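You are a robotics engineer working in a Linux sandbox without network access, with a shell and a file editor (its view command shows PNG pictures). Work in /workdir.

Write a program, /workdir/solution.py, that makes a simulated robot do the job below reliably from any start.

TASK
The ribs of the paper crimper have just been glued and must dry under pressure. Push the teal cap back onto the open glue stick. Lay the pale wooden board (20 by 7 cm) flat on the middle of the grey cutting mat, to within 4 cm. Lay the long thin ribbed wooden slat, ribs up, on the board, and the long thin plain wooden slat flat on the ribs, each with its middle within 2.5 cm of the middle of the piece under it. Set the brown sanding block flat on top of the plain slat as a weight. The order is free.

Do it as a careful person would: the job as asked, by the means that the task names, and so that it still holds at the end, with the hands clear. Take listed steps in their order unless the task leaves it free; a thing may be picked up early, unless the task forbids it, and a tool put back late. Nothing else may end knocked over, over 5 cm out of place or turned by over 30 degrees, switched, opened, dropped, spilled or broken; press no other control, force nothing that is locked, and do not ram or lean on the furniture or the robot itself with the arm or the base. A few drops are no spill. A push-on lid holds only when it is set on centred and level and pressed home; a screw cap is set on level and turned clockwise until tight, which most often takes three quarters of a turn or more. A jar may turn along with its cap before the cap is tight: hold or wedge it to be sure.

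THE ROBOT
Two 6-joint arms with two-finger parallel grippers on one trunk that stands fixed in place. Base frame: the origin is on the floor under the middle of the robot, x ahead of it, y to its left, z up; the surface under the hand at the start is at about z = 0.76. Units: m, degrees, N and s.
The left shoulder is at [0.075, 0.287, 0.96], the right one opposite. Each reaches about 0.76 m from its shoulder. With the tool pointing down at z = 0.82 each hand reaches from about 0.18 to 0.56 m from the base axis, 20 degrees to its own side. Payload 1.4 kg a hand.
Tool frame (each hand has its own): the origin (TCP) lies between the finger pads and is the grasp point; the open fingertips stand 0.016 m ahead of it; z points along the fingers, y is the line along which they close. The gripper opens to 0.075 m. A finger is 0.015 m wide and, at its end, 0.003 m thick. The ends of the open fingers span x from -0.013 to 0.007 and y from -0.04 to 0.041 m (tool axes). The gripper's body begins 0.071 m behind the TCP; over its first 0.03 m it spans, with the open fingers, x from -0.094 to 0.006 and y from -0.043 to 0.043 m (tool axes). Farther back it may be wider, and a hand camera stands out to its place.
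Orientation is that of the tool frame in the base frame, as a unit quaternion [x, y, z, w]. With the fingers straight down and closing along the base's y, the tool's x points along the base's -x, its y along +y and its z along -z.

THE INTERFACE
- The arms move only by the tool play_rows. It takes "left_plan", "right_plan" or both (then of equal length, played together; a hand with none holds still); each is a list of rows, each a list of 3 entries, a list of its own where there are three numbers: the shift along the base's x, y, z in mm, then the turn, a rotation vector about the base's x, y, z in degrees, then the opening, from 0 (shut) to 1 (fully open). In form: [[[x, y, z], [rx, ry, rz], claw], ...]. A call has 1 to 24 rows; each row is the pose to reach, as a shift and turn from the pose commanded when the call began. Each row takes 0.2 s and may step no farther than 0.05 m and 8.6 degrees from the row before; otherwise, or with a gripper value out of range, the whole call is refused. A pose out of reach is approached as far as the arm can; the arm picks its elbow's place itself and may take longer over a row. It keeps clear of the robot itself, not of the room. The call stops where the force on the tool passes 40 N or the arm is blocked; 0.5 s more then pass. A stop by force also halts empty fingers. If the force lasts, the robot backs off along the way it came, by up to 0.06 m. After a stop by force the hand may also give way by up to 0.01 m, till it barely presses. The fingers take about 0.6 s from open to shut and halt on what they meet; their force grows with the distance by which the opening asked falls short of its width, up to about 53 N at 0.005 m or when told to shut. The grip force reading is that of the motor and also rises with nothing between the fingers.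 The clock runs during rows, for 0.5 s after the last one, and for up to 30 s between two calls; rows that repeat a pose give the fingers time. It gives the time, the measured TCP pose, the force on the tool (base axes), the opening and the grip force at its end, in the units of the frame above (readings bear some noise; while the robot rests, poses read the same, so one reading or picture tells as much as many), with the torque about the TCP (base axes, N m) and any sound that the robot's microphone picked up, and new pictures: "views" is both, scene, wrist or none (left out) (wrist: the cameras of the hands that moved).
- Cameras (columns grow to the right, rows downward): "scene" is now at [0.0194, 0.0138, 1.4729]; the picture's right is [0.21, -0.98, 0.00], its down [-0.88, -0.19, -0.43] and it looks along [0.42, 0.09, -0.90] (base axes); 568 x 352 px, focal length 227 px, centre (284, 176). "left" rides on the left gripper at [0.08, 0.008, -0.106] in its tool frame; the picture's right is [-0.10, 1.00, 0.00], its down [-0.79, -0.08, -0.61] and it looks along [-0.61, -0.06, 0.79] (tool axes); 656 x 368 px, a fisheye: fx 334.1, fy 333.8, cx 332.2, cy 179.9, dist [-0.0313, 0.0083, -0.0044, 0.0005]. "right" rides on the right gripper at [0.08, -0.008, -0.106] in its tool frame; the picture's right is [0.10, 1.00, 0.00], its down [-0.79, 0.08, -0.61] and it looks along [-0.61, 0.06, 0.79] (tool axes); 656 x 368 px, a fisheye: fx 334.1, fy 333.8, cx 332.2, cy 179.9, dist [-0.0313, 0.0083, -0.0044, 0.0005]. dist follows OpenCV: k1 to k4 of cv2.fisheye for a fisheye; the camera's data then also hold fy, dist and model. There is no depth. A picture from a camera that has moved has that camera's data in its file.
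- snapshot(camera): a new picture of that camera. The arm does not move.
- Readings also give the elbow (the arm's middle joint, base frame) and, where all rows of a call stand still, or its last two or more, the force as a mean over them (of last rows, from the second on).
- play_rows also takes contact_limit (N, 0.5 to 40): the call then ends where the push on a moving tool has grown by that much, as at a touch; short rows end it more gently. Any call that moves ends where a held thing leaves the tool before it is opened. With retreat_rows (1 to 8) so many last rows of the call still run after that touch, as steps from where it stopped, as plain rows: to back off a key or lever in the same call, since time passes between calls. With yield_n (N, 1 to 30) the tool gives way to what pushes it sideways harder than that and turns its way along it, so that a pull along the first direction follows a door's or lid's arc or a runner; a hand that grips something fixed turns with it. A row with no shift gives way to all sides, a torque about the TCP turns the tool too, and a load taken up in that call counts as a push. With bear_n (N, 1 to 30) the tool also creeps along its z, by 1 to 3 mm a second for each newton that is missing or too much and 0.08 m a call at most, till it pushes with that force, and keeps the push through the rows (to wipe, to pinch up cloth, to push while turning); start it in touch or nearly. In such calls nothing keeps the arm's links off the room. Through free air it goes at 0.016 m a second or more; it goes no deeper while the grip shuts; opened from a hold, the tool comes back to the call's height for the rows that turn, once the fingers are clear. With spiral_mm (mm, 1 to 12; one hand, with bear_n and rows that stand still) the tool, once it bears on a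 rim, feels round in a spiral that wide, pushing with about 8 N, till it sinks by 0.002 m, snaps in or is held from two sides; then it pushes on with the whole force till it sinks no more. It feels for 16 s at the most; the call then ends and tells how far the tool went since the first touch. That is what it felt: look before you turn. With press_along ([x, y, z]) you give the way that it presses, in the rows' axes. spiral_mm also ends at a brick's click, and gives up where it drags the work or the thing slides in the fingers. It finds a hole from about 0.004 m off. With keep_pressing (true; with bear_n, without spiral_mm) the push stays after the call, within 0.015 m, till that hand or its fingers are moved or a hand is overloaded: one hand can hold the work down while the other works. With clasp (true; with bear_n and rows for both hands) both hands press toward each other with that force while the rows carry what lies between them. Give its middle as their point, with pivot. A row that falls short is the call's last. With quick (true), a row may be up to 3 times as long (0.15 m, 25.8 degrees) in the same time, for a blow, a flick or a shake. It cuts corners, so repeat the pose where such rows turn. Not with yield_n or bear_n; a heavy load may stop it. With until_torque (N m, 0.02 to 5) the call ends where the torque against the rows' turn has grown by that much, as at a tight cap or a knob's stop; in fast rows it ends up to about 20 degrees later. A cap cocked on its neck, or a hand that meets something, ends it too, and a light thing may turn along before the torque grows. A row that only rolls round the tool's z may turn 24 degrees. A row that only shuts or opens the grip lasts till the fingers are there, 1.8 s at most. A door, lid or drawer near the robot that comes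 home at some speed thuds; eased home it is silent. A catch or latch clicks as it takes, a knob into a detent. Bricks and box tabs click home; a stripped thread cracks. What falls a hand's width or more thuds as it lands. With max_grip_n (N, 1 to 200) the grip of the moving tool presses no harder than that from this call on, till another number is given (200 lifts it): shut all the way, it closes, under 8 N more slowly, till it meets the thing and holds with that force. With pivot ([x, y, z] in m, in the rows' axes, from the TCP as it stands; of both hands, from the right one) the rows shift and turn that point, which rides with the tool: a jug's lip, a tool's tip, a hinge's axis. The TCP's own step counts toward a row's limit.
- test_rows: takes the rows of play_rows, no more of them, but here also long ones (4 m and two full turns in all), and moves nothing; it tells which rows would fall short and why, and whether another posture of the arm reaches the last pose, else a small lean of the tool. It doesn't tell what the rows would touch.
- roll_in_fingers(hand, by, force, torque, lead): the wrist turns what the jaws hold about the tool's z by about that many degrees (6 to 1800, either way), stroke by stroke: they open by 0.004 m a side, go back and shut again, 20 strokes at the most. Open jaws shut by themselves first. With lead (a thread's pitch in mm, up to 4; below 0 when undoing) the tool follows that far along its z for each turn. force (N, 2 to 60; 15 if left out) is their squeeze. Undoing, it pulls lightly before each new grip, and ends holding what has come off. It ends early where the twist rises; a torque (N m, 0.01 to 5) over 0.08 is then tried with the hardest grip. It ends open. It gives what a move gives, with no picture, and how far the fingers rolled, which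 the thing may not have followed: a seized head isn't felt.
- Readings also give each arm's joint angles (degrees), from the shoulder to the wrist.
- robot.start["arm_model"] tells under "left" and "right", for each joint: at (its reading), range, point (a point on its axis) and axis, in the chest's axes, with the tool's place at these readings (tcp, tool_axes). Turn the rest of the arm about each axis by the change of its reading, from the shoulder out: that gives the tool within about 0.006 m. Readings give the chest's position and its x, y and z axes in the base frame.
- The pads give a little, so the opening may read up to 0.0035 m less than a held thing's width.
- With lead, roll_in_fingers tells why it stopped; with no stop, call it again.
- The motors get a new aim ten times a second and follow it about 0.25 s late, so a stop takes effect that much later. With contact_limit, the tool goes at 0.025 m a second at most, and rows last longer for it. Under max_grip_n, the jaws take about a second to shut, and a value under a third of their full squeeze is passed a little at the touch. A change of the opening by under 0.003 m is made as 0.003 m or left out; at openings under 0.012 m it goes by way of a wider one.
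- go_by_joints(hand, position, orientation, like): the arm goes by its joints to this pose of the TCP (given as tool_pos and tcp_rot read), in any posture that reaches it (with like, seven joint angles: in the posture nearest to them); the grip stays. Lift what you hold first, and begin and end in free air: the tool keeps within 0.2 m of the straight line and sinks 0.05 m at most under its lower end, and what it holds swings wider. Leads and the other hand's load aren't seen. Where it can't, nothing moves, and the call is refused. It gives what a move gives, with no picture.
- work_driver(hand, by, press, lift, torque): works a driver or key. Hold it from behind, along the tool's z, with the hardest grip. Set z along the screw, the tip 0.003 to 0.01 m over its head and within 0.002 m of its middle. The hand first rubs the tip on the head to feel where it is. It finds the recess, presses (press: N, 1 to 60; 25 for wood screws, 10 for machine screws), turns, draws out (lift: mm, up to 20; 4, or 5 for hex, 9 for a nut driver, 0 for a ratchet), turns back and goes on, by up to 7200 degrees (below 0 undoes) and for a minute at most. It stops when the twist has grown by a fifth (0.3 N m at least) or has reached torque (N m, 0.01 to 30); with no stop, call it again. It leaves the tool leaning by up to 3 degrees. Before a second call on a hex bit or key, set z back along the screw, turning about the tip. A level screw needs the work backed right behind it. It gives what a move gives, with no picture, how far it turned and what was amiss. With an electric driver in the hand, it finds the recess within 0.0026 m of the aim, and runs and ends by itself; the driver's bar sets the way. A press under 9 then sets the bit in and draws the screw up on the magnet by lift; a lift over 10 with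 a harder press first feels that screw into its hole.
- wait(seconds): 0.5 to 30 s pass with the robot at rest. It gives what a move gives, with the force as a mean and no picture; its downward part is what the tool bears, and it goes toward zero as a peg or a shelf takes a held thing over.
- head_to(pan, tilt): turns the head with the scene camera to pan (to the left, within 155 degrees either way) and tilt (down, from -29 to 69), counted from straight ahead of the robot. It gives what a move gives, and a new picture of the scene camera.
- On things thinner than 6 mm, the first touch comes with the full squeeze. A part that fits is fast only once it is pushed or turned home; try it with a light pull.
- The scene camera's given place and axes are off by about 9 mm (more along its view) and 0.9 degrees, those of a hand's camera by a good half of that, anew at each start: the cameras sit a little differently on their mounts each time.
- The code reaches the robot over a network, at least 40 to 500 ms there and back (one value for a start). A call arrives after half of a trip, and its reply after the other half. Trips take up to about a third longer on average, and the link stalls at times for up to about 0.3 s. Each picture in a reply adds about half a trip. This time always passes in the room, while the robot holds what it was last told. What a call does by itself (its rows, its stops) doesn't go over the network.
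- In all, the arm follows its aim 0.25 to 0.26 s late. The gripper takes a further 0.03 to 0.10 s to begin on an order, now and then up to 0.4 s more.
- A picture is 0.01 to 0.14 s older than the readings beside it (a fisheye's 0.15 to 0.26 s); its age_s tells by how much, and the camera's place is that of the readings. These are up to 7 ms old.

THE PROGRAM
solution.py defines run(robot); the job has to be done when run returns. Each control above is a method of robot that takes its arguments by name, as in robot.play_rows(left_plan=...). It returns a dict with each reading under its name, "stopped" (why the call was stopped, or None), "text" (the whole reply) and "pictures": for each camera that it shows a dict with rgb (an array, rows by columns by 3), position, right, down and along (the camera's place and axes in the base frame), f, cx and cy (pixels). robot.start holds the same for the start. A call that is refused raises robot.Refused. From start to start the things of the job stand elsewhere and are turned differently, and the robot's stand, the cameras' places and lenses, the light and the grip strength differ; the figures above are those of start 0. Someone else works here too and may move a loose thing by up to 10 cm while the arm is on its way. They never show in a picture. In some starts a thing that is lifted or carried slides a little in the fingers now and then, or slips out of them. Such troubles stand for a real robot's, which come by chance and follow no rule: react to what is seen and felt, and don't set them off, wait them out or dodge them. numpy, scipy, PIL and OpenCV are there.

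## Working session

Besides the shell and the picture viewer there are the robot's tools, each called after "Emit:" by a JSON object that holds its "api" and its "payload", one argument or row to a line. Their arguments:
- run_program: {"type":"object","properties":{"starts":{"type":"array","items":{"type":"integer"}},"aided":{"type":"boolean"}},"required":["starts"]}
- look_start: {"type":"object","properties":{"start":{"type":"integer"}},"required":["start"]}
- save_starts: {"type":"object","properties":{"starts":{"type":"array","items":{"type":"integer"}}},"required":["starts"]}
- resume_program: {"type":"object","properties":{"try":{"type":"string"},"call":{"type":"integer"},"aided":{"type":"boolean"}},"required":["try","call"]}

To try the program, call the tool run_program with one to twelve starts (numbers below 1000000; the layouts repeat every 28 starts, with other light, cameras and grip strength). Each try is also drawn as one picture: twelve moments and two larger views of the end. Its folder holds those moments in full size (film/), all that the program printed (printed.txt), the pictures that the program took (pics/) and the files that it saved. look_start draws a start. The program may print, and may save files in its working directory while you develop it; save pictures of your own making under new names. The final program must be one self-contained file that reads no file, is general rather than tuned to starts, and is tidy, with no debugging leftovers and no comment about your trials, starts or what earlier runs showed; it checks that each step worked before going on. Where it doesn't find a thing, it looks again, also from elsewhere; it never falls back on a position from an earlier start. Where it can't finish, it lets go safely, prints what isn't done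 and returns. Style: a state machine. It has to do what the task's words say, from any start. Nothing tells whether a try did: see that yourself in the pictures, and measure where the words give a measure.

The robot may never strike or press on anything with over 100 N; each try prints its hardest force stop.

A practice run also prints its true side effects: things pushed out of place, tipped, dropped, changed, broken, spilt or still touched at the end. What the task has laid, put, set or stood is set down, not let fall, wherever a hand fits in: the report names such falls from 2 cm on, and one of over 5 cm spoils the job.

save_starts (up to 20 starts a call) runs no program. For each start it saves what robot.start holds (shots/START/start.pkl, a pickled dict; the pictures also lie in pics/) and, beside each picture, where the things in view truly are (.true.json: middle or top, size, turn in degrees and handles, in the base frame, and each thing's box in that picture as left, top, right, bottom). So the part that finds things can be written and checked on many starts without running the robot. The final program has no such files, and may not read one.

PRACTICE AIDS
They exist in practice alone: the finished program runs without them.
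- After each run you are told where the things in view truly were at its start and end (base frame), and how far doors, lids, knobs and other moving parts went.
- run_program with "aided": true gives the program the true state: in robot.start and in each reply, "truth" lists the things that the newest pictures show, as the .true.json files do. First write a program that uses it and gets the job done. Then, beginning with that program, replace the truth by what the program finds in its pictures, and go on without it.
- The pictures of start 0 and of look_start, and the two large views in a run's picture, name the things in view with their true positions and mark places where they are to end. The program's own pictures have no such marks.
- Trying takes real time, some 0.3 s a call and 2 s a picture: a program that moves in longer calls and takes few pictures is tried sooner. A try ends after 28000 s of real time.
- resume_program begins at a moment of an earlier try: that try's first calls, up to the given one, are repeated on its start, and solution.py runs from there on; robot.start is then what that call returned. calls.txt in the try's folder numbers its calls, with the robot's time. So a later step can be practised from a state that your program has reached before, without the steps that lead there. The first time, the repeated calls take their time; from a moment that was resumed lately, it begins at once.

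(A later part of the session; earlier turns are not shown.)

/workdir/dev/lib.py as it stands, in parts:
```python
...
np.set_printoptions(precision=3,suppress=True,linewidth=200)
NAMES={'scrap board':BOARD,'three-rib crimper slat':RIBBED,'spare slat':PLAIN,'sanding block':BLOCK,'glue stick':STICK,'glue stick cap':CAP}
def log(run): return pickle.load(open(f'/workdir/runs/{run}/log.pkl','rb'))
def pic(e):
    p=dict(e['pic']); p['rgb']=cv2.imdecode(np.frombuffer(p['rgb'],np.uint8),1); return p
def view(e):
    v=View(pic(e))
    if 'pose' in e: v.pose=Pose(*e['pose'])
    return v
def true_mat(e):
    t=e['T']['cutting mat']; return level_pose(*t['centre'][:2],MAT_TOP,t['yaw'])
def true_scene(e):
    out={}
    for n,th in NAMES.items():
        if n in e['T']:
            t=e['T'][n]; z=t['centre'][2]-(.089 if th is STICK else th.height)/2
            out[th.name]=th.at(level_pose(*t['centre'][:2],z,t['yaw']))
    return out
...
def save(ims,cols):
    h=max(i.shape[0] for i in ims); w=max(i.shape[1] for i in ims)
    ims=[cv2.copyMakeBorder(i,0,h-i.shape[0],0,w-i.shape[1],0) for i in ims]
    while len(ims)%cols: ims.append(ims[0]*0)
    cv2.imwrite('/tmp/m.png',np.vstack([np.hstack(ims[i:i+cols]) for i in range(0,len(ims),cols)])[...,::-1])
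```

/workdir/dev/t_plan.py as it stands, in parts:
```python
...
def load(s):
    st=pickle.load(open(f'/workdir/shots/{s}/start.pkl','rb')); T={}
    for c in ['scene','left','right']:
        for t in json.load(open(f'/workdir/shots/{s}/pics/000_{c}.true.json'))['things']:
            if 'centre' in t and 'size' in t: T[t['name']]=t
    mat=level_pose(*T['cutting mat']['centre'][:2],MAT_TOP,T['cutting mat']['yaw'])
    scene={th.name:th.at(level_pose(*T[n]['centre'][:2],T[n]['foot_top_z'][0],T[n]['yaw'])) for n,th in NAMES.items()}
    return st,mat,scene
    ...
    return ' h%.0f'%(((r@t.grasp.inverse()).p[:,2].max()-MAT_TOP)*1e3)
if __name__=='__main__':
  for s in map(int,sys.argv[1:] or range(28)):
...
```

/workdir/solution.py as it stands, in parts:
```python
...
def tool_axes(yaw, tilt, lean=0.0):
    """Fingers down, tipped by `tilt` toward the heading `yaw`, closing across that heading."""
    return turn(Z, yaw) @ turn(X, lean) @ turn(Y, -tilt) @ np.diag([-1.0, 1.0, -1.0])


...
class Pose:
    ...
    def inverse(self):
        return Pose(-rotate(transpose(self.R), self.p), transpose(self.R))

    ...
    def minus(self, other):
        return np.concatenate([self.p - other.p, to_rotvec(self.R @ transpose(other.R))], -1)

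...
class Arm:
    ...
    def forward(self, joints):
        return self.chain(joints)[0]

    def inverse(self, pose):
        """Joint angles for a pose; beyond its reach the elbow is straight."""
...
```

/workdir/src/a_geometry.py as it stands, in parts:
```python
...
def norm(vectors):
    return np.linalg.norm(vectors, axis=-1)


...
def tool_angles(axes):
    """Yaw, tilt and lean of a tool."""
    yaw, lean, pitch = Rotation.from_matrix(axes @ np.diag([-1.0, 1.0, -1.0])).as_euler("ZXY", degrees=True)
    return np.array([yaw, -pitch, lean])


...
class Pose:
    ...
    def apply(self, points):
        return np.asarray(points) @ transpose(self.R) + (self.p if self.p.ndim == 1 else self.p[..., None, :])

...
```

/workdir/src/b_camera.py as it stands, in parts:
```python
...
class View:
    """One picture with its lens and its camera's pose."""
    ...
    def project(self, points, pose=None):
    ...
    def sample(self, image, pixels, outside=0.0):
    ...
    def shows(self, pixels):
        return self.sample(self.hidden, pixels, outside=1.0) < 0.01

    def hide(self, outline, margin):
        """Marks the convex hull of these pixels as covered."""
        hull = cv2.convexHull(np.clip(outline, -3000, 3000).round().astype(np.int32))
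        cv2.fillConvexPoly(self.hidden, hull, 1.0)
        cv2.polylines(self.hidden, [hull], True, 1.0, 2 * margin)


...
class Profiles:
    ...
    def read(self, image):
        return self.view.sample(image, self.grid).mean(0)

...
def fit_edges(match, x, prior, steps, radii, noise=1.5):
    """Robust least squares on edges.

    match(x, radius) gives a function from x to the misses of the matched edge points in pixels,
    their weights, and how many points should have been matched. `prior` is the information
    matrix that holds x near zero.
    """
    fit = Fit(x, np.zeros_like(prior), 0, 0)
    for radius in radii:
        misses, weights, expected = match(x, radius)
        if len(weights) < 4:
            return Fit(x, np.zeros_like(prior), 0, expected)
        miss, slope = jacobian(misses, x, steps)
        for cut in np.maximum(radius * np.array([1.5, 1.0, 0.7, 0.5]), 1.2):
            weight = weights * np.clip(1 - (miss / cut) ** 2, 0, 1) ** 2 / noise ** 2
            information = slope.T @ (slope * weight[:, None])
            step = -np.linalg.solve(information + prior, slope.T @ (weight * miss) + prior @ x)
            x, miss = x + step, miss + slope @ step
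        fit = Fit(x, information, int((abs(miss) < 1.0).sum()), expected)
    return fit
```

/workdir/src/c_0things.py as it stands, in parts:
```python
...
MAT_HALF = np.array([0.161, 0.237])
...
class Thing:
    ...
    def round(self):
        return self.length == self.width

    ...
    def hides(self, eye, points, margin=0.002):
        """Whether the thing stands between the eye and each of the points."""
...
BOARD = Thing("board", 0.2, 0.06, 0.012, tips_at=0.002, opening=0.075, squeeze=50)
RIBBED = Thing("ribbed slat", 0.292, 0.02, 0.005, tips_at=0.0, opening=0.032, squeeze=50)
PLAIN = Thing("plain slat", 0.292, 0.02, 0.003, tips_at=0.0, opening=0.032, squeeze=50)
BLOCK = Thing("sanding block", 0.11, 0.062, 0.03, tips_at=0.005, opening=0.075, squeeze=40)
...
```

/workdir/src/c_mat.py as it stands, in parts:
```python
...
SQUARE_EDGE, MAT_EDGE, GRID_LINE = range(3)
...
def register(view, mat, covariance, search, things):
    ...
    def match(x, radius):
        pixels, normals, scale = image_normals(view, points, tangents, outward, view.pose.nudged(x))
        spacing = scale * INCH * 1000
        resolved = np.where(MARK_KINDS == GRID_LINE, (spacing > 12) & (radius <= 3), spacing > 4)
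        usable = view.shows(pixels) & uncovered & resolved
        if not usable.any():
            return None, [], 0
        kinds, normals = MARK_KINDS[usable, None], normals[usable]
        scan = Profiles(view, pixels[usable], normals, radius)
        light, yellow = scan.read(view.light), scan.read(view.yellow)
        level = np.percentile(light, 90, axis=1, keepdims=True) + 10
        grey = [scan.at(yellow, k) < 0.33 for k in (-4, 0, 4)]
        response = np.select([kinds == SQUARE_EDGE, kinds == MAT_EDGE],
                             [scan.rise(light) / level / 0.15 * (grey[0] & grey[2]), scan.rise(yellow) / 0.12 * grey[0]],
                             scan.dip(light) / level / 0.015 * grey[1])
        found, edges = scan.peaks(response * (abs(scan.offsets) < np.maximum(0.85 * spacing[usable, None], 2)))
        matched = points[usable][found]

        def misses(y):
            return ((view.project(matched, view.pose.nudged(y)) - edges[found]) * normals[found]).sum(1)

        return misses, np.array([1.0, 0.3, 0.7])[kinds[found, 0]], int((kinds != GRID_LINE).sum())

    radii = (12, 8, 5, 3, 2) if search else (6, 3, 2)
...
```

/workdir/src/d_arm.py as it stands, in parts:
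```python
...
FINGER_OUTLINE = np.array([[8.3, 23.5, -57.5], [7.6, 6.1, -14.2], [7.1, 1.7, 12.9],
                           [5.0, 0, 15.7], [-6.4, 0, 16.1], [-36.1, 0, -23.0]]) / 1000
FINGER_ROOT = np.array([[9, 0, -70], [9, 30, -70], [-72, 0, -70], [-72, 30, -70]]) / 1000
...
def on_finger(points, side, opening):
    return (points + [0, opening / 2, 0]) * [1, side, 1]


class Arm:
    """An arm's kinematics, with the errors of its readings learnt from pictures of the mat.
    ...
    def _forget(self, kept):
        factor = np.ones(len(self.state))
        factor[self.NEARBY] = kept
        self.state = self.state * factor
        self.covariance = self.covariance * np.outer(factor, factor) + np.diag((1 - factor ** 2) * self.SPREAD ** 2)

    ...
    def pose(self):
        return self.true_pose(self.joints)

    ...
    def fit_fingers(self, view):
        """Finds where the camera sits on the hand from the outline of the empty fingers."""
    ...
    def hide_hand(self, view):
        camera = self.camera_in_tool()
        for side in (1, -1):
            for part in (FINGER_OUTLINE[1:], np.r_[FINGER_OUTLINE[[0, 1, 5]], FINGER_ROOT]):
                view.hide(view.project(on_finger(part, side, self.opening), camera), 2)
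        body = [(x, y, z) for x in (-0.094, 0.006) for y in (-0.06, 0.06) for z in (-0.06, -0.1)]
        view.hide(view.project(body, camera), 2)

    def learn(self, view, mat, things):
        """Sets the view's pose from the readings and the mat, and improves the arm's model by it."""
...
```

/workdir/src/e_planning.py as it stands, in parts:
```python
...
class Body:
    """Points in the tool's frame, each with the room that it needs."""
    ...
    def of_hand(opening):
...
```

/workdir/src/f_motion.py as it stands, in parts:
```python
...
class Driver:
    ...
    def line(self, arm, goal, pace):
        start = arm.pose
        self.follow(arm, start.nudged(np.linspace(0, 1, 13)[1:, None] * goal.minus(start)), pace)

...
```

View /tmp/m.png

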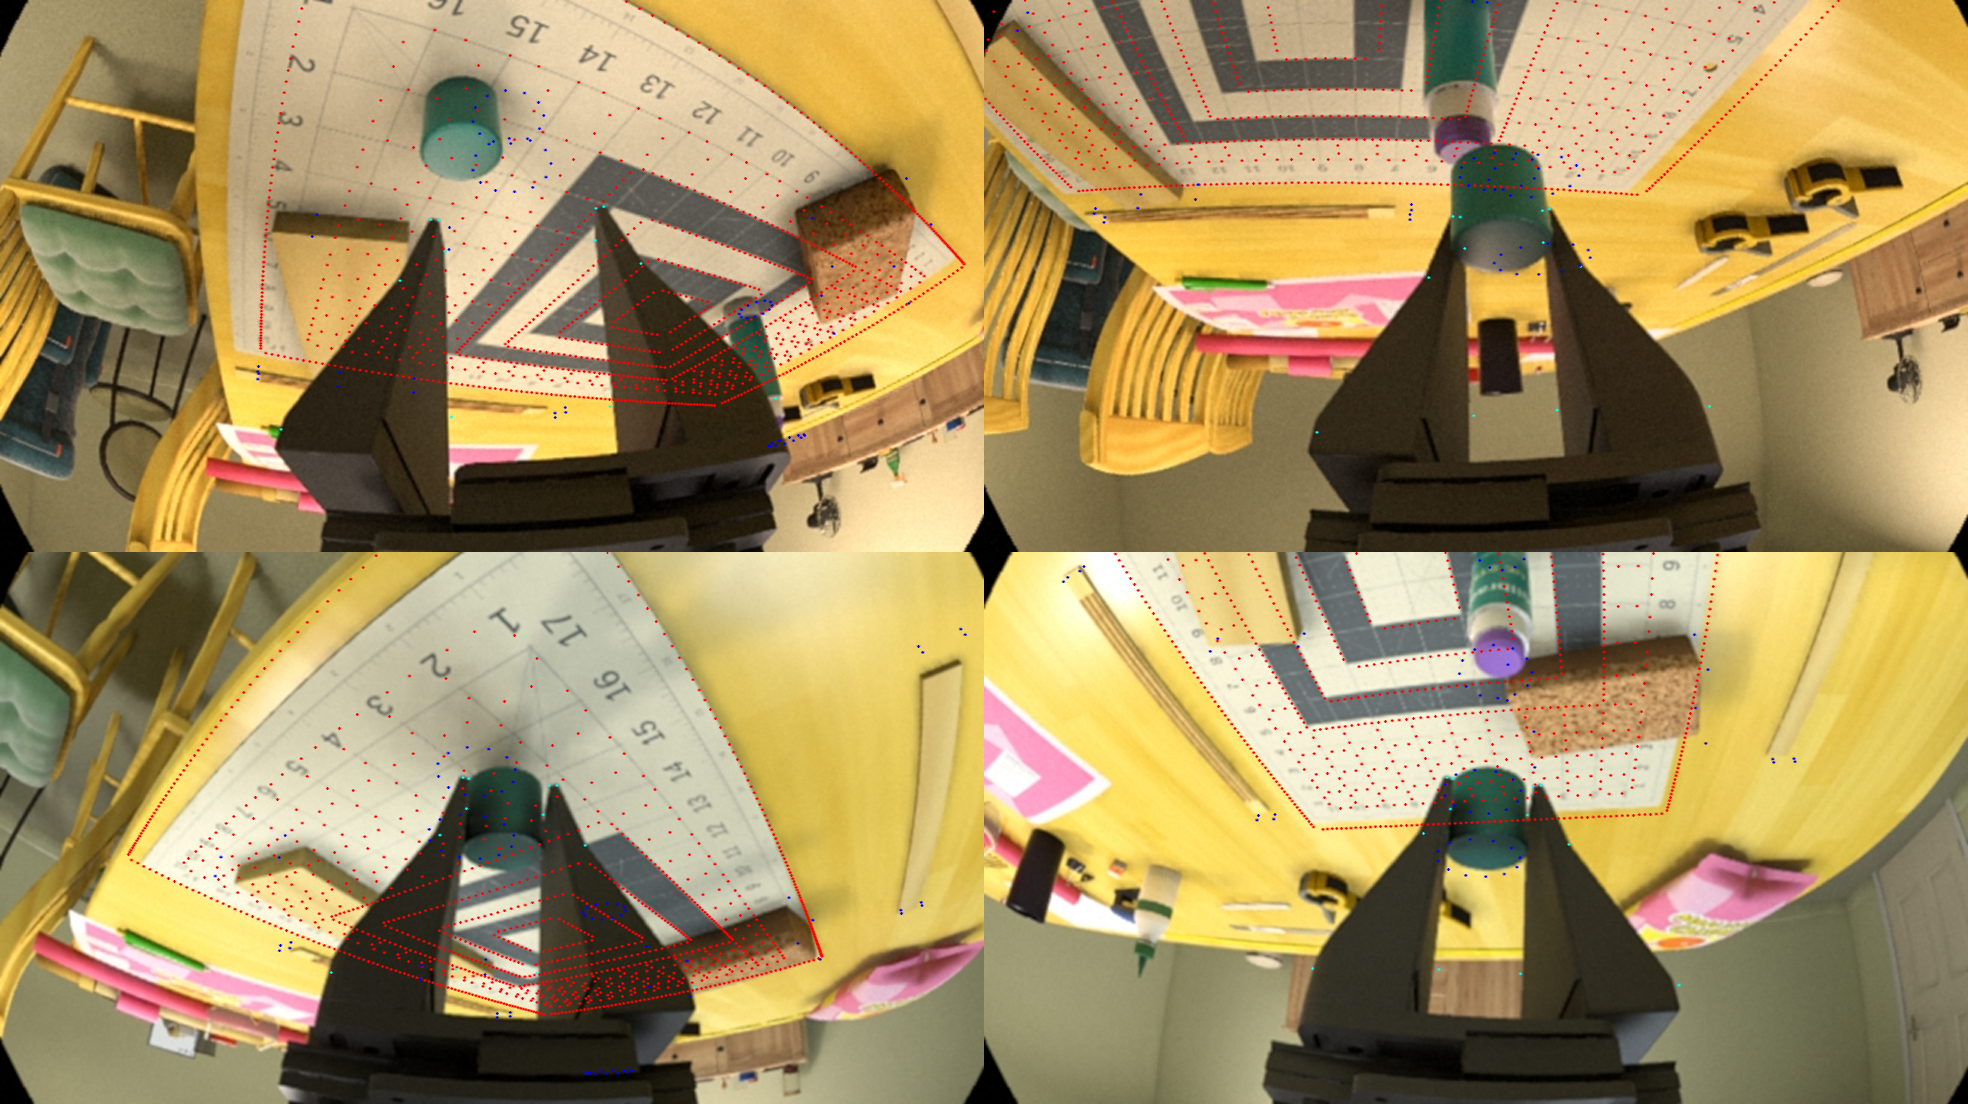

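```bash
cd /workdir && python3 - <<'E'
s=open('src/c_mat.py').read()
s=s.replace('''        return misses, np.array([1.0, 0.3, 0.7])[kinds[found, 0]], int((kinds != GRID_LINE).sum())
''','''        return misses, np.array([1.0, 0.3, 0.7])[kinds[found, 0]], np.where(kinds[:, 0] == GRID_LINE, -1, sides[usable]), found
''')
open('/tmp/x.py','w').write(s)
E
cat > dev/t_reg.py <<'E'
exec(open('/workdir/dev/lib.py').read())
def replay(run,verbose=False):
    st=pickle.load(open(f'/workdir/shots/{int(run.split("start")[1])%28}/start.pkl','rb')); L=log(run)
    arms={n:Arm(n,st) for n in('left','right')}; out=[]
    for k,e in enumerate(L[:52]):
        if e['cam']=='scene': continue
        a=arms[e['cam']]; a._forget(np.exp(-np.linalg.norm(e['joints']-a.joints)/25)); a.joints=e['joints']; a.opening=e['opening']
        v=View(pic(e)); p0=a.pose
        if not e['held'] and a.finger_fits<4: a.fit_fingers(v)
        a.hide_hand(v); sc=true_scene(e); f=a.learn(v,true_mat(e),list(sc.values()))
        out.append((k,e['cam'][0],f.share,f.expected,norm(a.pose.p-p0.p)*1e3))
    return out
if __name__=='__main__':
  for run in sys.argv[1:]:
    t0=time.time(); o=replay(run); sh=np.array([x[2] for x in o])
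    print(run,'med %.2f'%np.median(sh),'low:',' '.join(f'{k}{c}:{s:.2f}/{n}' for k,c,s,n,j in o if s<float(0.75)),'jumps:',' '.join(f'{k}{c}:{j:.0f}' for k,c,s,n,j in o[2:] if j>5),'%.0fs'%(time.time()-t0),flush=True)
E
python3 - <<'E'
import re
s=open('/workdir/src/b_camera.py').read()
s=s.replace('''    match(x, radius) gives a function from x to the misses of the matched edge points in pixels,
    their weights, and how many points should have been matched. `prior` is the information
    matrix that holds x near zero.
''','''    match(x, radius) gives a function from x to the misses of the matched edge points in pixels,
    their weights, and how many points should have been matched. Points of less than full weight
    don't count toward the agreement. `prior` is the information matrix that holds x near zero.
''').replace("int((abs(miss) < 1.0).sum()), expected)","int((abs(miss[weights >= 1]) < 1.2).sum()), expected)")
open('/workdir/src/b_camera.py','w').write(s)
s=open('/workdir/src/c_mat.py').read()
s=s.replace("int((kinds != GRID_LINE).sum())","int((kinds == SQUARE_EDGE).sum())")
open('/workdir/src/c_mat.py','w').write(s)
E
cat > dev/par.sh <<'E'
# par.sh script runs...
s=$1; shift; printf '%s\n' "$@" | OMP_NUM_THREADS=1 OPENBLAS_NUM_THREADS=1 xargs -P2 -n1 python3 $s
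E
sh dev/par.sh dev/t_reg.py $(cd runs; ls -d 012* 013*) | cut -c1-330
```

```text
012_start0 med 0.99 low: 16r:0.00/18 28l:0.71/7 29l:0.00/2 jumps: 4r:5 14r:6 6s
012_start14 med 0.98 low: 32l:0.38/157 33l:0.38/181 37l:0.62/8 44l:0.51/72 45l:0.63/84 jumps: 30l:11 31l:12 34l:9 8s
012_start21 med 0.99 low:  jumps:  4s
012_start25 med 0.99 low: 42l:0.00/2 jumps:  5s
012_start3 med 0.99 low: 40l:0.28/176 41l:0.12/149 jumps:  7s
012_start8 med 0.99 low:  jumps:  4s
013_start10 med 0.99 low: 4r:0.57/240 16r:0.67/92 17r:0.71/115 jumps:  3s
013_start11 med 0.97 low:  jumps:  3s
013_start12 med 0.99 low: 3l:0.60/210 5l:0.57/186 jumps: 5l:5 6l:6 5s
013_start13 med 0.99 low:  jumps:  6s
013_start15 med 0.99 low: 21r:0.35/106 22r:0.60/82 jumps:  4s
013_start19 med 0.99 low:  jumps:  4s
013_start16 med 0.98 low: 4r:0.72/204 6r:0.47/187 7r:0.67/110 8r:0.46/126 9r:0.57/143 10r:0.46/144 11r:0.18/167 12r:0.14/185 20r:0.04/163 28r:0.64/249 29r:0.65/225 30r:0.65/192 36r:0.67/123 37r:0.05/77 jumps: 4r:37 5r:6 6r:5 9r:12 28r:19 29r:6 31r:11 34r:8 41r:6 11s
013_start20 med 0.99 low:  jumps: 40l:9 4s
013_start21 med 0.99 low: 21l:0.53/135 jumps:  4s
013_start4 med 0.49 low: 3l:0.60/230 5l:0.41/206 6l:0.51/223 7l:0.53/178 8l:0.47/180 9l:0.48/171 10l:0.46/175 12l:0.59/227 14l:0.43/218 15l:0.38/235 17l:0.58/229 19l:0.33/181 20l:0.44/212 21l:0.42/187 22l:0.46/192 23l:0.50/169 24l:0.49/171 26l:0.59/230 28l:0.37/178 29l:0.43/202 30l:0.41/175 31l:0.46/192 32l:0.51/165 33l:0.49/172
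013_start5 med 0.96 low:  jumps:  4s
013_start6 med 0.99 low:  jumps: 4r:8 4s
```

```bash
cd /workdir && cat > dev/t_col.py <<'E'
exec(open('/workdir/dev/lib.py').read())
import matplotlib; matplotlib.use('Agg'); import matplotlib.pyplot as plt
runs=['012_start0','012_start3','012_start8','012_start14','012_start21','012_start25','013_start6','013_start10','013_start12','013_start15','013_start19','013_start20']
fig,ax=plt.subplots(3,4,figsize=(20,14)); cols={'board':'orange','ribbed slat':'red','plain slat':'blue','sanding block':'brown','cap':'cyan','glue stick':'green','table':'gold','mat':'gray','tip':'purple','dark':'black'}
for run,a in zip(runs,ax.ravel()):
    for e in log(run):
        if e['cam']=='scene' or e['held'] or e['fit'][0]<e['fit'][1]*.9: continue
        v=view(e); sc=true_scene(e); mat=true_mat(e)
        for s in (1,-1):
            for part in (FINGER_OUTLINE[1:], np.r_[FINGER_OUTLINE[[0, 1, 5]], FINGER_ROOT]): v.hide(v.project(on_finger(part,s,e['opening']),Pose(*e['mount'])),5)
        v.hidden[300:]=1
        def get(P,skip=None):
            px=v.project(P); ok=v.shows(px)&~np.any([t.hides(v.pose.p,P,.006) for t in sc.values() if t.name!=skip],0)&(norm(P-v.pose.p)<.45)
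            return v.sample(v.rgb,px[ok])
        rng=np.random.default_rng(0)
        L=rng.uniform(-1,1,(400,3))*[*(MAT_HALF-.03),0]; L=L[abs(L).max(1)>.11]; m=get(mat.apply(L))
        if len(m)<10: continue
        w=np.median(m,0); S={'mat':m[:6]}
        L=rng.uniform(-1,1,(200,3))*[.3,.2,0]; L=L[abs(L[:,0])>.175]; S['table']=get(mat.apply(L))[:14]
        for t in sc.values():
            if t.name=='glue stick':
                if not e['capped']: S['tip']=get(t.pose.apply([[0,0,.089]]),t.name)
                S[t.name]=get(t.pose.apply([[0,0,z] for z in(.02,.035,.05)]),t.name)
            else: S[t.name]=get(t.pose.apply(rng.uniform(-.6,.6,(6,3))*[*t.half,0]+t.height*Z),t.name)
        for n,c in S.items():
            c=np.log((c+8)/(w+8)); a.scatter(c[:,0]-c[:,1],c[:,2]-c[:,1],s=6,c=cols[n])
    a.set_xlim(-1.2,.8); a.set_ylim(-1.3,.9); a.set_title(run); a.grid()
plt.tight_layout(); plt.savefig('/tmp/m.png',dpi=90)
E
python3 dev/t_col.py 2>&1 | tail -3
```

```text
    import matplotlib; matplotlib.use('Agg'); import matplotlib.pyplot as plt
    ^^^^^^^^^^^^^^^^^
ModuleNotFoundError: No module named 'matplotlib'
```

```bash
cd /workdir && python3 - <<'E'
s=open('dev/t_col.py').read()
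s=s.replace("import matplotlib; matplotlib.use('Agg'); import matplotlib.pyplot as plt\n","")
s=s.replace("fig,ax=plt.subplots(3,4,figsize=(20,14)); cols={'board':'orange','ribbed slat':'red','plain slat':'blue','sanding block':'brown','cap':'cyan','glue stick':'green','table':'gold','mat':'gray','tip':'purple','dark':'black'}",
"ax=[np.full((440,400,3),255,np.uint8) for r in runs]; cols={'board':(255,120,0),'ribbed slat':(255,0,0),'plain slat':(0,0,255),'sanding block':(90,40,0),'cap':(0,220,220),'glue stick':(0,140,0),'table':(220,210,0),'mat':(128,128,128),'tip':(160,0,200)}\nP=lambda x,y:(int((x+1.2)*200),int((.9-y)*200))\nfor a in ax:\n  for g in np.arange(-1.2,1,.2): cv2.line(a,P(g,-2),P(g,2),(225,)*3 if abs(g)>.01 else (150,)*3); cv2.line(a,P(-2,g),P(2,g),(225,)*3 if abs(g)>.01 else (150,)*3)")
s=s.replace("ax.ravel()","ax").replace("a.scatter(c[:,0]-c[:,1],c[:,2]-c[:,1],s=6,c=cols[n])","[cv2.circle(a,P(q[0]-q[1],q[2]-q[1]),1,cols[n],-1) for q in c]")
s=s.replace("a.set_xlim(-1.2,.8); a.set_ylim(-1.3,.9); a.set_title(run); a.grid()","cv2.putText(a,run,(5,15),0,.5,(0,0,0)); cv2.rectangle(a,(0,0),(399,439),(0,0,0))").replace("plt.tight_layout(); plt.savefig('/tmp/m.png',dpi=90)","save(ax,4)")
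open('dev/t_col.py','w').write(s)
E
python3 dev/t_col.py 2>&1 | tail -3
```

```text
(no output)
```

View /tmp/m.png

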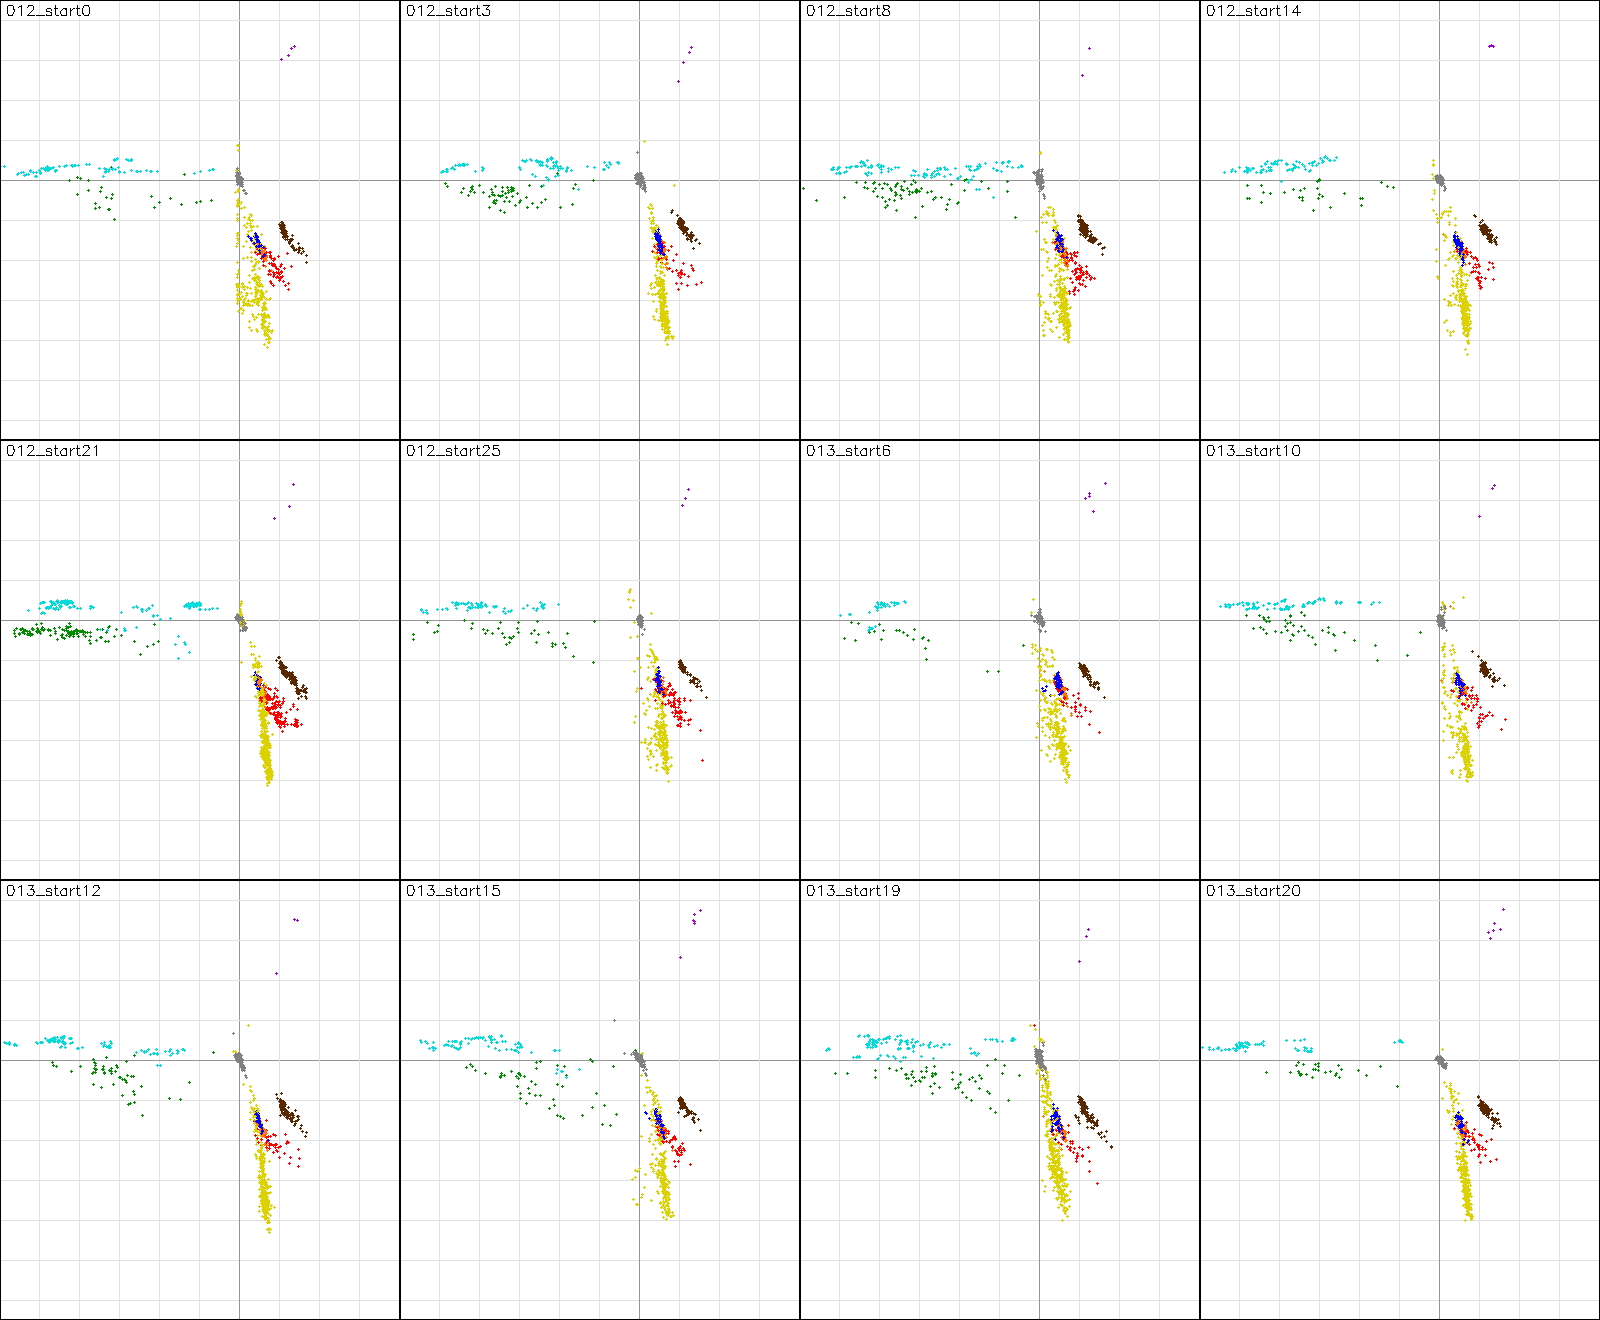

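```bash
cd /workdir && sed -n 12,24p runs/013_start5/calls.txt | cut -c1-250; grep -E "^==|!!" runs/013_start13/out.txt | head -7 | cut -c1-170; python3 - <<'E'
exec(open('/workdir/dev/lib.py').read())
for run,k in (('013_start5',6),('013_start11',6),('013_start12',6),('013_start13',35)):
    e=log(run)[k]; T=Pose(*e['tool']); print(run,e['tag'],e['cam'],T.p,tool_angles(T.R),e['joints'],'cam',T.apply([.08,0,-.106]))
st=pickle.load(open('/workdir/shots/5/start.pkl','rb')); print(Arm('right',st).limits)
E
```

```text
12 46.0 s snapshot
13 47.8 s play_rows
14 50.9 s play_rows
15 51.2 s snapshot
16 52.9 s play_rows
17 58.5 s play_rows
18 59.8 s head_to
19 65.0 s play_rows
20 69.5 s play_rows
21 69.8 s snapshot
22 75.1 s play_rows
23 79.5 s play_rows
24 84.4 s play_rows
== cap left tilt 14 lean 0 off -3 cost 0.1 [ 0.262 -0.021  0.762] -45 -> [0.349 0.069 0.832] -45 7s
== sanding block left tilt 14 lean 0 off -3 cost 0.9 [0.469 0.089 0.762] 142 -> [0.476 0.177 0.762] 120 13s
== board right tilt 14 lean 0 off -3 cost 0.0 [ 0.388 -0.141  0.762] -15 -> [0.446 0.019 0.762] 30 5s
== ribbed slat right tilt 35 lean 0 off -66 cost 1.9 [ 0.704 -0.146  0.76 ] 45 -> [0.444 0.016 0.774] 30 3s
== ribbed slat right tilt 30 lean 0 off -35 cost 0.9 [ 0.658 -0.115  0.76 ] 41 -> [0.444 0.016 0.774] 30 3s
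== plain slat left tilt 14 lean 0 off 11 cost 0.1 [0.245 0.104 0.76 ] 45 -> [0.444 0.016 0.779] -150 6s
!! grasp Trouble('the left arm was stopped: out of reach')
013_start5 approach right [ 0.29  -0.058  0.825] [14.72  24.752  0.187] [ 49.627  14.411 126.355  19.041 105.275  32.772] cam [ 0.177 -0.088  0.888]
013_start11 approach right [ 0.291 -0.054  0.826] [-30.254  25.109   0.509] [ 52.267  21.293 115.279  39.658 115.556  79.541] cam [0.189 0.004 0.888]
013_start12 approach left [ 0.298 -0.054  0.82 ] [-14.976  13.799   0.803] [56.916 37.715 89.458 40.356 99.335 41.4  ] cam [ 0.199 -0.028  0.904]
013_start13 release right [ 0.406 -0.012  0.909] [29.745  4.601  0.058] [40.527 48.547 50.953 73.925 93.537 12.474] cam [ 0.329 -0.056  1.009]
[[-148.  173.]
 [ -88.  118.]
 [   2.  175.]
 [ -88.   88.]
 [   2.  178.]
 [-118.  118.]]
```

```bash
cd /workdir && cat > dev/e7.py <<'E'
import pickle
np.set_printoptions(precision=3,suppress=True,linewidth=200)
def run(robot):
    arms=[Arm(n,robot.start) for n in('left','right')]; out=[]; seen=set()
    rng=np.random.default_rng(0)
    def test(a,P):
        s=P.minus(a.forward(a.joints)); r=robot.test_rows(**{a.name+'_plan':[[(s[:3]*1e3).tolist(),s[3:].tolist(),1.0]]}); return r
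    a=arms[1]
    for z in (.80,.775):
        r=test(a,Pose(np.array([.29,-.058,z]),tool_axes(15,25))); print({k:v for k,v in r.items() if k!='pictures'})
    n=0
    while n<900:
        a=arms[n%2]; P=Pose(rng.uniform([.16,-.35,.765],[.36,.35,.87]),tool_axes(rng.uniform(-80,80),rng.uniform(0,45)))
        j=a.inverse(P)
        if min((j-a.limits[:,0]).min(),(a.limits[:,1]-j).min(),j[2]-20)<2: continue
        n+=1; out.append((a.name,P.p,P.R,j,test(a,P)['text']))
    pickle.dump(out,open('probe.pkl','wb'))
E
cat src/[a-f]_*.py dev/e7.py > solution.py
```

```text
(no output)
```

Emit:
{"api": "run_program", "payload": {
  "starts": [5],
  "aided": true
}}

```text
start 5: the program ran to its end; ended at 285 s after 902 calls; force stops 0; side effects: none; picture: runs/014_start5/film.png
truly, at the start (base frame, m): glue stick middle [0.346, -0.027, 0.806], turned 134.0 degrees; scrap board middle [0.411, -0.186, 0.768], turned -43.0 degrees; cutting mat top [0.482, -0.017, 0.762], turned -45.0 degrees; three-rib crimper slat middle [0.645, -0.189, 0.762], turned 45.0 degrees; spare slat middle [0.273, 0.106, 0.762], turned 45.0 degrees; sanding block middle [0.583, 0.091, 0.777], turned 158.0 degrees; glue stick cap middle [0.297, -0.056, 0.774], turned -45.0 degrees; cutting mat middle [0.482, -0.017, 0.761], turned -45.0 degrees
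truly, at the end (base frame, m): glue stick middle [0.346, -0.027, 0.806], turned 134.0 degrees; scrap board middle [0.411, -0.186, 0.768], turned -43.0 degrees; cutting mat top [0.482, -0.017, 0.762], turned -45.0 degrees; three-rib crimper slat middle [0.645, -0.189, 0.762], turned 45.0 degrees; spare slat middle [0.273, 0.106, 0.762], turned 45.0 degrees; sanding block middle [0.583, 0.091, 0.777], turned 158.0 degrees; glue stick cap middle [0.297, -0.056, 0.774], turned -45.0 degrees; cutting mat middle [0.482, -0.017, 0.761], turned -45.0 degrees
'tilt': 0, 'foot_top_z': [0.762, 0.774]}, {'name': 'cutting mat', 'top': [0.482, -0.017, 0.762], 'size': [0.3, 0.45], 'yaw': -45.0}, {'name': 'three-rib crimper slat', 'centre': [0.645, -0.189, 0.762], 'size': [0.292, 0.02, 0.005], 'yaw': 45.0, 'tilt': 0, 'foot_top_z': [0.76, 0.765]}, {'name': 'spare slat', 'centre': [0.273, 0.106, 0.762], 'size': [0.292, 0.02, 0.003], 'yaw': 45.0, 'tilt': 0, 'foot_top_z': [0.76, 0.763]}, {'name': 'sanding block', 'centre': [0.583, 0.091, 0.777], 'size': [0.11, 0.062, 0.03], 'yaw': 158.0, 'tilt': 0, 'foot_top_z': [0.762, 0.792]}, {'name': 'glue stick cap', 'centre': [0.297, -0.056, 0.774], 'size': [0.026, 0.025, 0.024], 'yaw': -45.0, 'tilt': 0, 'foot_top_z': [0.762, 0.786]}, {'name': 'cutting mat', 'centre': [0.482, -0.017, 0.761], 'size': [0.322, 0.474, 0.002], 'yaw': -45.0, 'tilt': 0, 'foot_top_z': [0.76, 0.762]}]}
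{'stopped': None, 'text': "right hand would fall short: row 1 (row 1: the arm would meet the robot's body; short by 0.019 m and 3.0 degrees; no clear posture reaches the last pose from here; it does with the tool turned by [-4.0, 14.0, 0.0] degrees about the base axes)", 'right hand would fall short': "row 1 (row 1: the arm would meet the robot's body; short by 0.019 m and 3.0 degrees; no clear posture reaches the last pose from here; it does with the tool turned by [-4.0, 14.0, 0.0] degrees about the base axes)", 'truth': [{'name': 'glue stick', 'centre': [0.346, -0.027, 0.806], 'size': [0.025, 0.025, 0.089], 'yaw': 134.0, 'tilt': 0, 'foot_top_z': [0.762, 0.851]}, {'name': 'scrap board', 'centre': [0.411, -0.186, 0.768], 'size': [0.2, 0.06, 0.012], 'yaw': -43.0, 'tilt': 0, 'foot_top_z': [0.762, 0.774]}, {'name': 'cutting mat', 'top': [0.482, -0.017, 0.762], 'size': [0.3, 0.45], 'yaw': -45.0}, {'name': 'three-rib crimper slat', 'centre': [0.645, -0.189, 0.762], 'size': [0.292, 0.02, 0.005], 'yaw': 45.0, 'tilt': 0, 'foot_top_z': [0.76, 0.765]}, {'name': 'spare slat', 'centre': [0.273, 0.106, 0.762], 'size': [0.292, 0.02, 0.003], 'yaw': 45.0, 'tilt': 0, 'foot_top_z': [0.76, 0.763]}, {'name': 'sanding block', 'centre': [0.583, 0.091, 0.777], 'size': [0.11, 0.062, 0.03], 'yaw': 158.0, 'tilt': 0, 'foot_top_z': [0.762, 0.792]}, {'name': 'glue stick cap', 'centre': [0.297, -0.056, 0.774], 'size': [0.026, 0.025, 0.024], 'yaw': -45.0, 'tilt': 0, 'foot_top_z': [0.762, 0.786]}, {'name': 'cutting mat', 'centre': [0.482, -0.017, 0.761], 'size': [0.322, 0.474, 0.002], 'yaw': -45.0, 'tilt': 0, 'foot_top_z': [0.76, 0.762]}]}
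```

```bash
cd /workdir && python3 - <<'E'
exec(open('/workdir/dev/lib.py').read())
import re,collections
D=pickle.load(open('runs/014_start5/probe.pkl','rb'))
print(collections.Counter(re.sub(r'[-\d.]+','#',d[4])[:90] for d in D).most_common(6))
bad=np.array(['fall short' in d[4] and "robot's body" in d[4] for d in D]); P=Pose(np.array([d[1] for d in D]),np.array([d[2] for d in D]))
cam=P.apply(np.array([[.086,0,-.113]]))[:,0]
im=np.full((500,1300,3),255,np.uint8)
for c,b,d in zip(cam,bad,D):
    col=(255,0,0) if b else (0,160,0) if 'short' not in d[4] else (0,0,255)
    cv2.circle(im,(int(c[0]*1500),int((1.03-c[2])*1800)),2,col,-1)
    if c[2]<.87: cv2.circle(im,(int(900-c[1]*900),int(450-c[0]*1200)),2,col,-1)
for x in np.arange(0,.4,.05): cv2.line(im,(int(x*1500),0),(int(x*1500),499),(220,)*3); cv2.putText(im,'%.2f'%x,(int(x*1500),495),0,.4,(0,0,0)); cv2.line(im,(600,int(450-x*1200)),(1300,int(450-x*1200)),(220,)*3)
for z in np.arange(.8,1.02,.05): cv2.line(im,(0,int((1.03-z)*1800)),(560,int((1.03-z)*1800)),(220,)*3); cv2.putText(im,'%.2f'%z,(0,int((1.03-z)*1800)),0,.4,(0,0,0))
save([im],1)
E
```

```text
[('every row is in reach', 384), ('right hand would fall short: row # (row #: the arm would meet the other arm; short by # m ', 154), ('left hand would fall short: row # (row #: the arm would meet the other arm; short by # m a', 134), ("left hand would fall short: row # (row #: the arm would meet the robot's body; short by # ", 123), ("right hand would fall short: row # (row #: the arm would meet the robot's body; short by #", 105)]
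```

View /tmp/m.png

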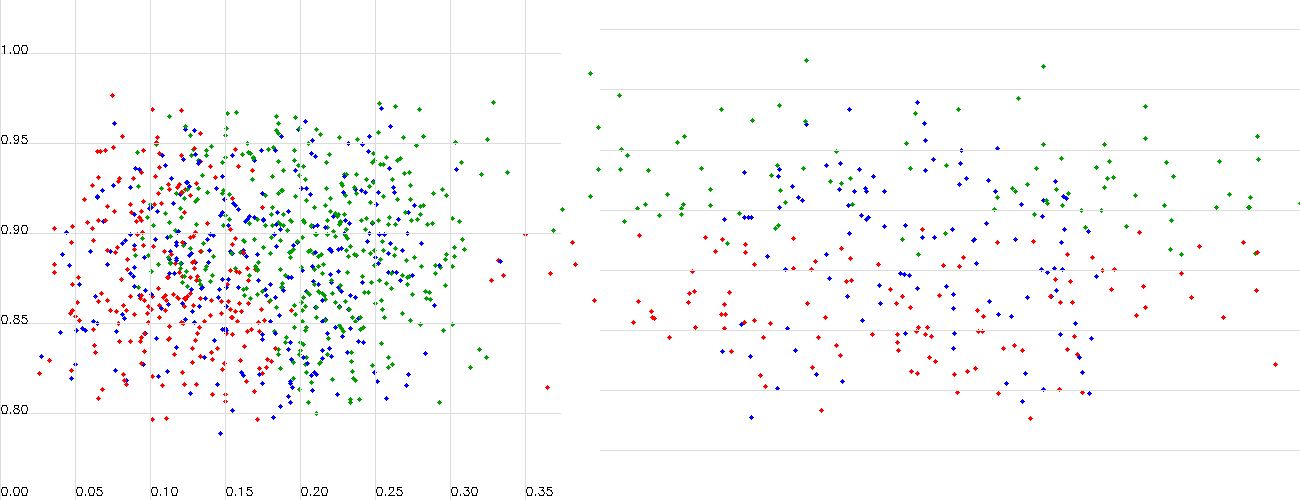

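```bash
cd /workdir && python3 - <<'E'
exec(open('/workdir/dev/lib.py').read())
D=[d for d in pickle.load(open('runs/014_start5/probe.pkl','rb')) if 'other arm' not in d[4]]
bad=np.array(['fall short' in d[4] for d in D]); P=Pose(np.array([d[1] for d in D]),np.array([d[2] for d in D]))
B=Body.of_hand(.075); pts=P.apply(B.points)
def dist(p,X0,Z0): return np.hypot(np.maximum(p[...,0]-X0,0),np.maximum(p[...,2]-Z0,0))
res=[]
for X0,Z0,rc,rh in itertools.product(np.arange(.13,.18,.005),np.arange(.80,.87,.005),np.arange(.02,.05,.005),(0,.005,.01,.02)):
    d=dist(pts,X0,Z0); pr=(d[:,-1]<rc)|(d[:,:-2].min(1)<=rh)
    res.append(((pr!=bad).sum(),(bad&~pr).sum(),X0,Z0,rc,rh))
res.sort(); print(np.array(res[:4]))
_,_,X0,Z0,rc,rh=res[0]; d=dist(pts,X0,Z0); pr=(d[:,-1]<rc)|(d[:,:-2].min(1)<=rh)
for k in np.where(bad&~pr)[0][:22]: print(D[k][0][0],P.p[k],tool_angles(P.R[k])[:2].round(),'cam',pts[k,-1],D[k][3].round(),D[k][4].split('short by')[1][:8])
E
```

```text
[[21.    16.     0.15   0.835  0.035  0.02 ]
 [23.    14.     0.16   0.85   0.02   0.01 ]
 [23.    15.     0.155  0.835  0.03   0.02 ]
 [23.    18.     0.15   0.84   0.03   0.02 ]]
l [0.237 0.348 0.868] [30. 29.] cam [0.124 0.284 0.925] [-11. -36. 157.  31.  99.  16.]  0.052 m
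l [0.208 0.213 0.853] [-18.  37.] cam [0.079 0.255 0.893] [ 38. -48. 166.  27. 102.  16.]  0.042 m
r [ 0.237 -0.275  0.822] [-21.  27.] cam [ 0.117 -0.23   0.883] [ 15. -25. 162.  20. 106.  33.]  0.004 m
r [ 0.209 -0.321  0.831] [ 8. 17.] cam [ 0.094 -0.338  0.913] [ -9. -27. 160.  31.  85. -17.]  0.085 m
r [ 0.202 -0.291  0.829] [27. 14.] cam [ 0.103 -0.342  0.917] [  4. -25. 159.  33.  84. -23.]  0.076 m
r [ 0.18  -0.323  0.853] [-10.  25.] cam [ 0.056 -0.301  0.919] [-11. -52. 163.  44.  90.  -1.]  0.095 m
l [0.183 0.308 0.853] [-9. 20.] cam [0.066 0.327 0.931] [ -5. -43. 160.  44.  85. -14.]  0.097 m
l [0.209 0.296 0.86 ] [19. 41.] cam [0.077 0.251 0.89 ] [ 20. -61. 167.  40. 114.  31.]  0.033 m
r [ 0.228 -0.32   0.859] [-22.  24.] cam [ 0.113 -0.273  0.928] [ -4. -33. 156.  34.  97.  17.]  0.048 m
r [ 0.181 -0.34   0.866] [14. 19.] cam [ 0.067 -0.368  0.946] [-21. -40. 156.  48.  79. -34.]  0.103 m
r [ 0.213 -0.325  0.83 ] [-27.   2.] cam [ 0.133 -0.284  0.94 ] [-13.  -7. 147.  38.  90.  14.]  0.03 m 
l [0.238 0.208 0.851] [-5. 36.] cam [0.102 0.22  0.893] [ 37. -33. 161.  20. 108.  27.]  0.003 m
l [0.237 0.249 0.827] [ 1. 26.] cam [0.109 0.248 0.89 ] [ 20. -25. 162.  19.  99.  18.]  0.006 m
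l [0.206 0.261 0.869] [-28.  16.] cam [0.105 0.315 0.953] [ 14. -31. 152.  43.  86. -13.]  0.051 m
r [ 0.206 -0.319  0.816] [-15.  21.] cam [ 0.09  -0.287  0.891] [ -6. -30. 165.  24.  93.   9.]  0.082 m
r [ 0.183 -0.224  0.861] [-6. 35.] cam [ 0.048 -0.21   0.904] [ 53. -45. 161.  44. 119.  53.]  0.005 m
```

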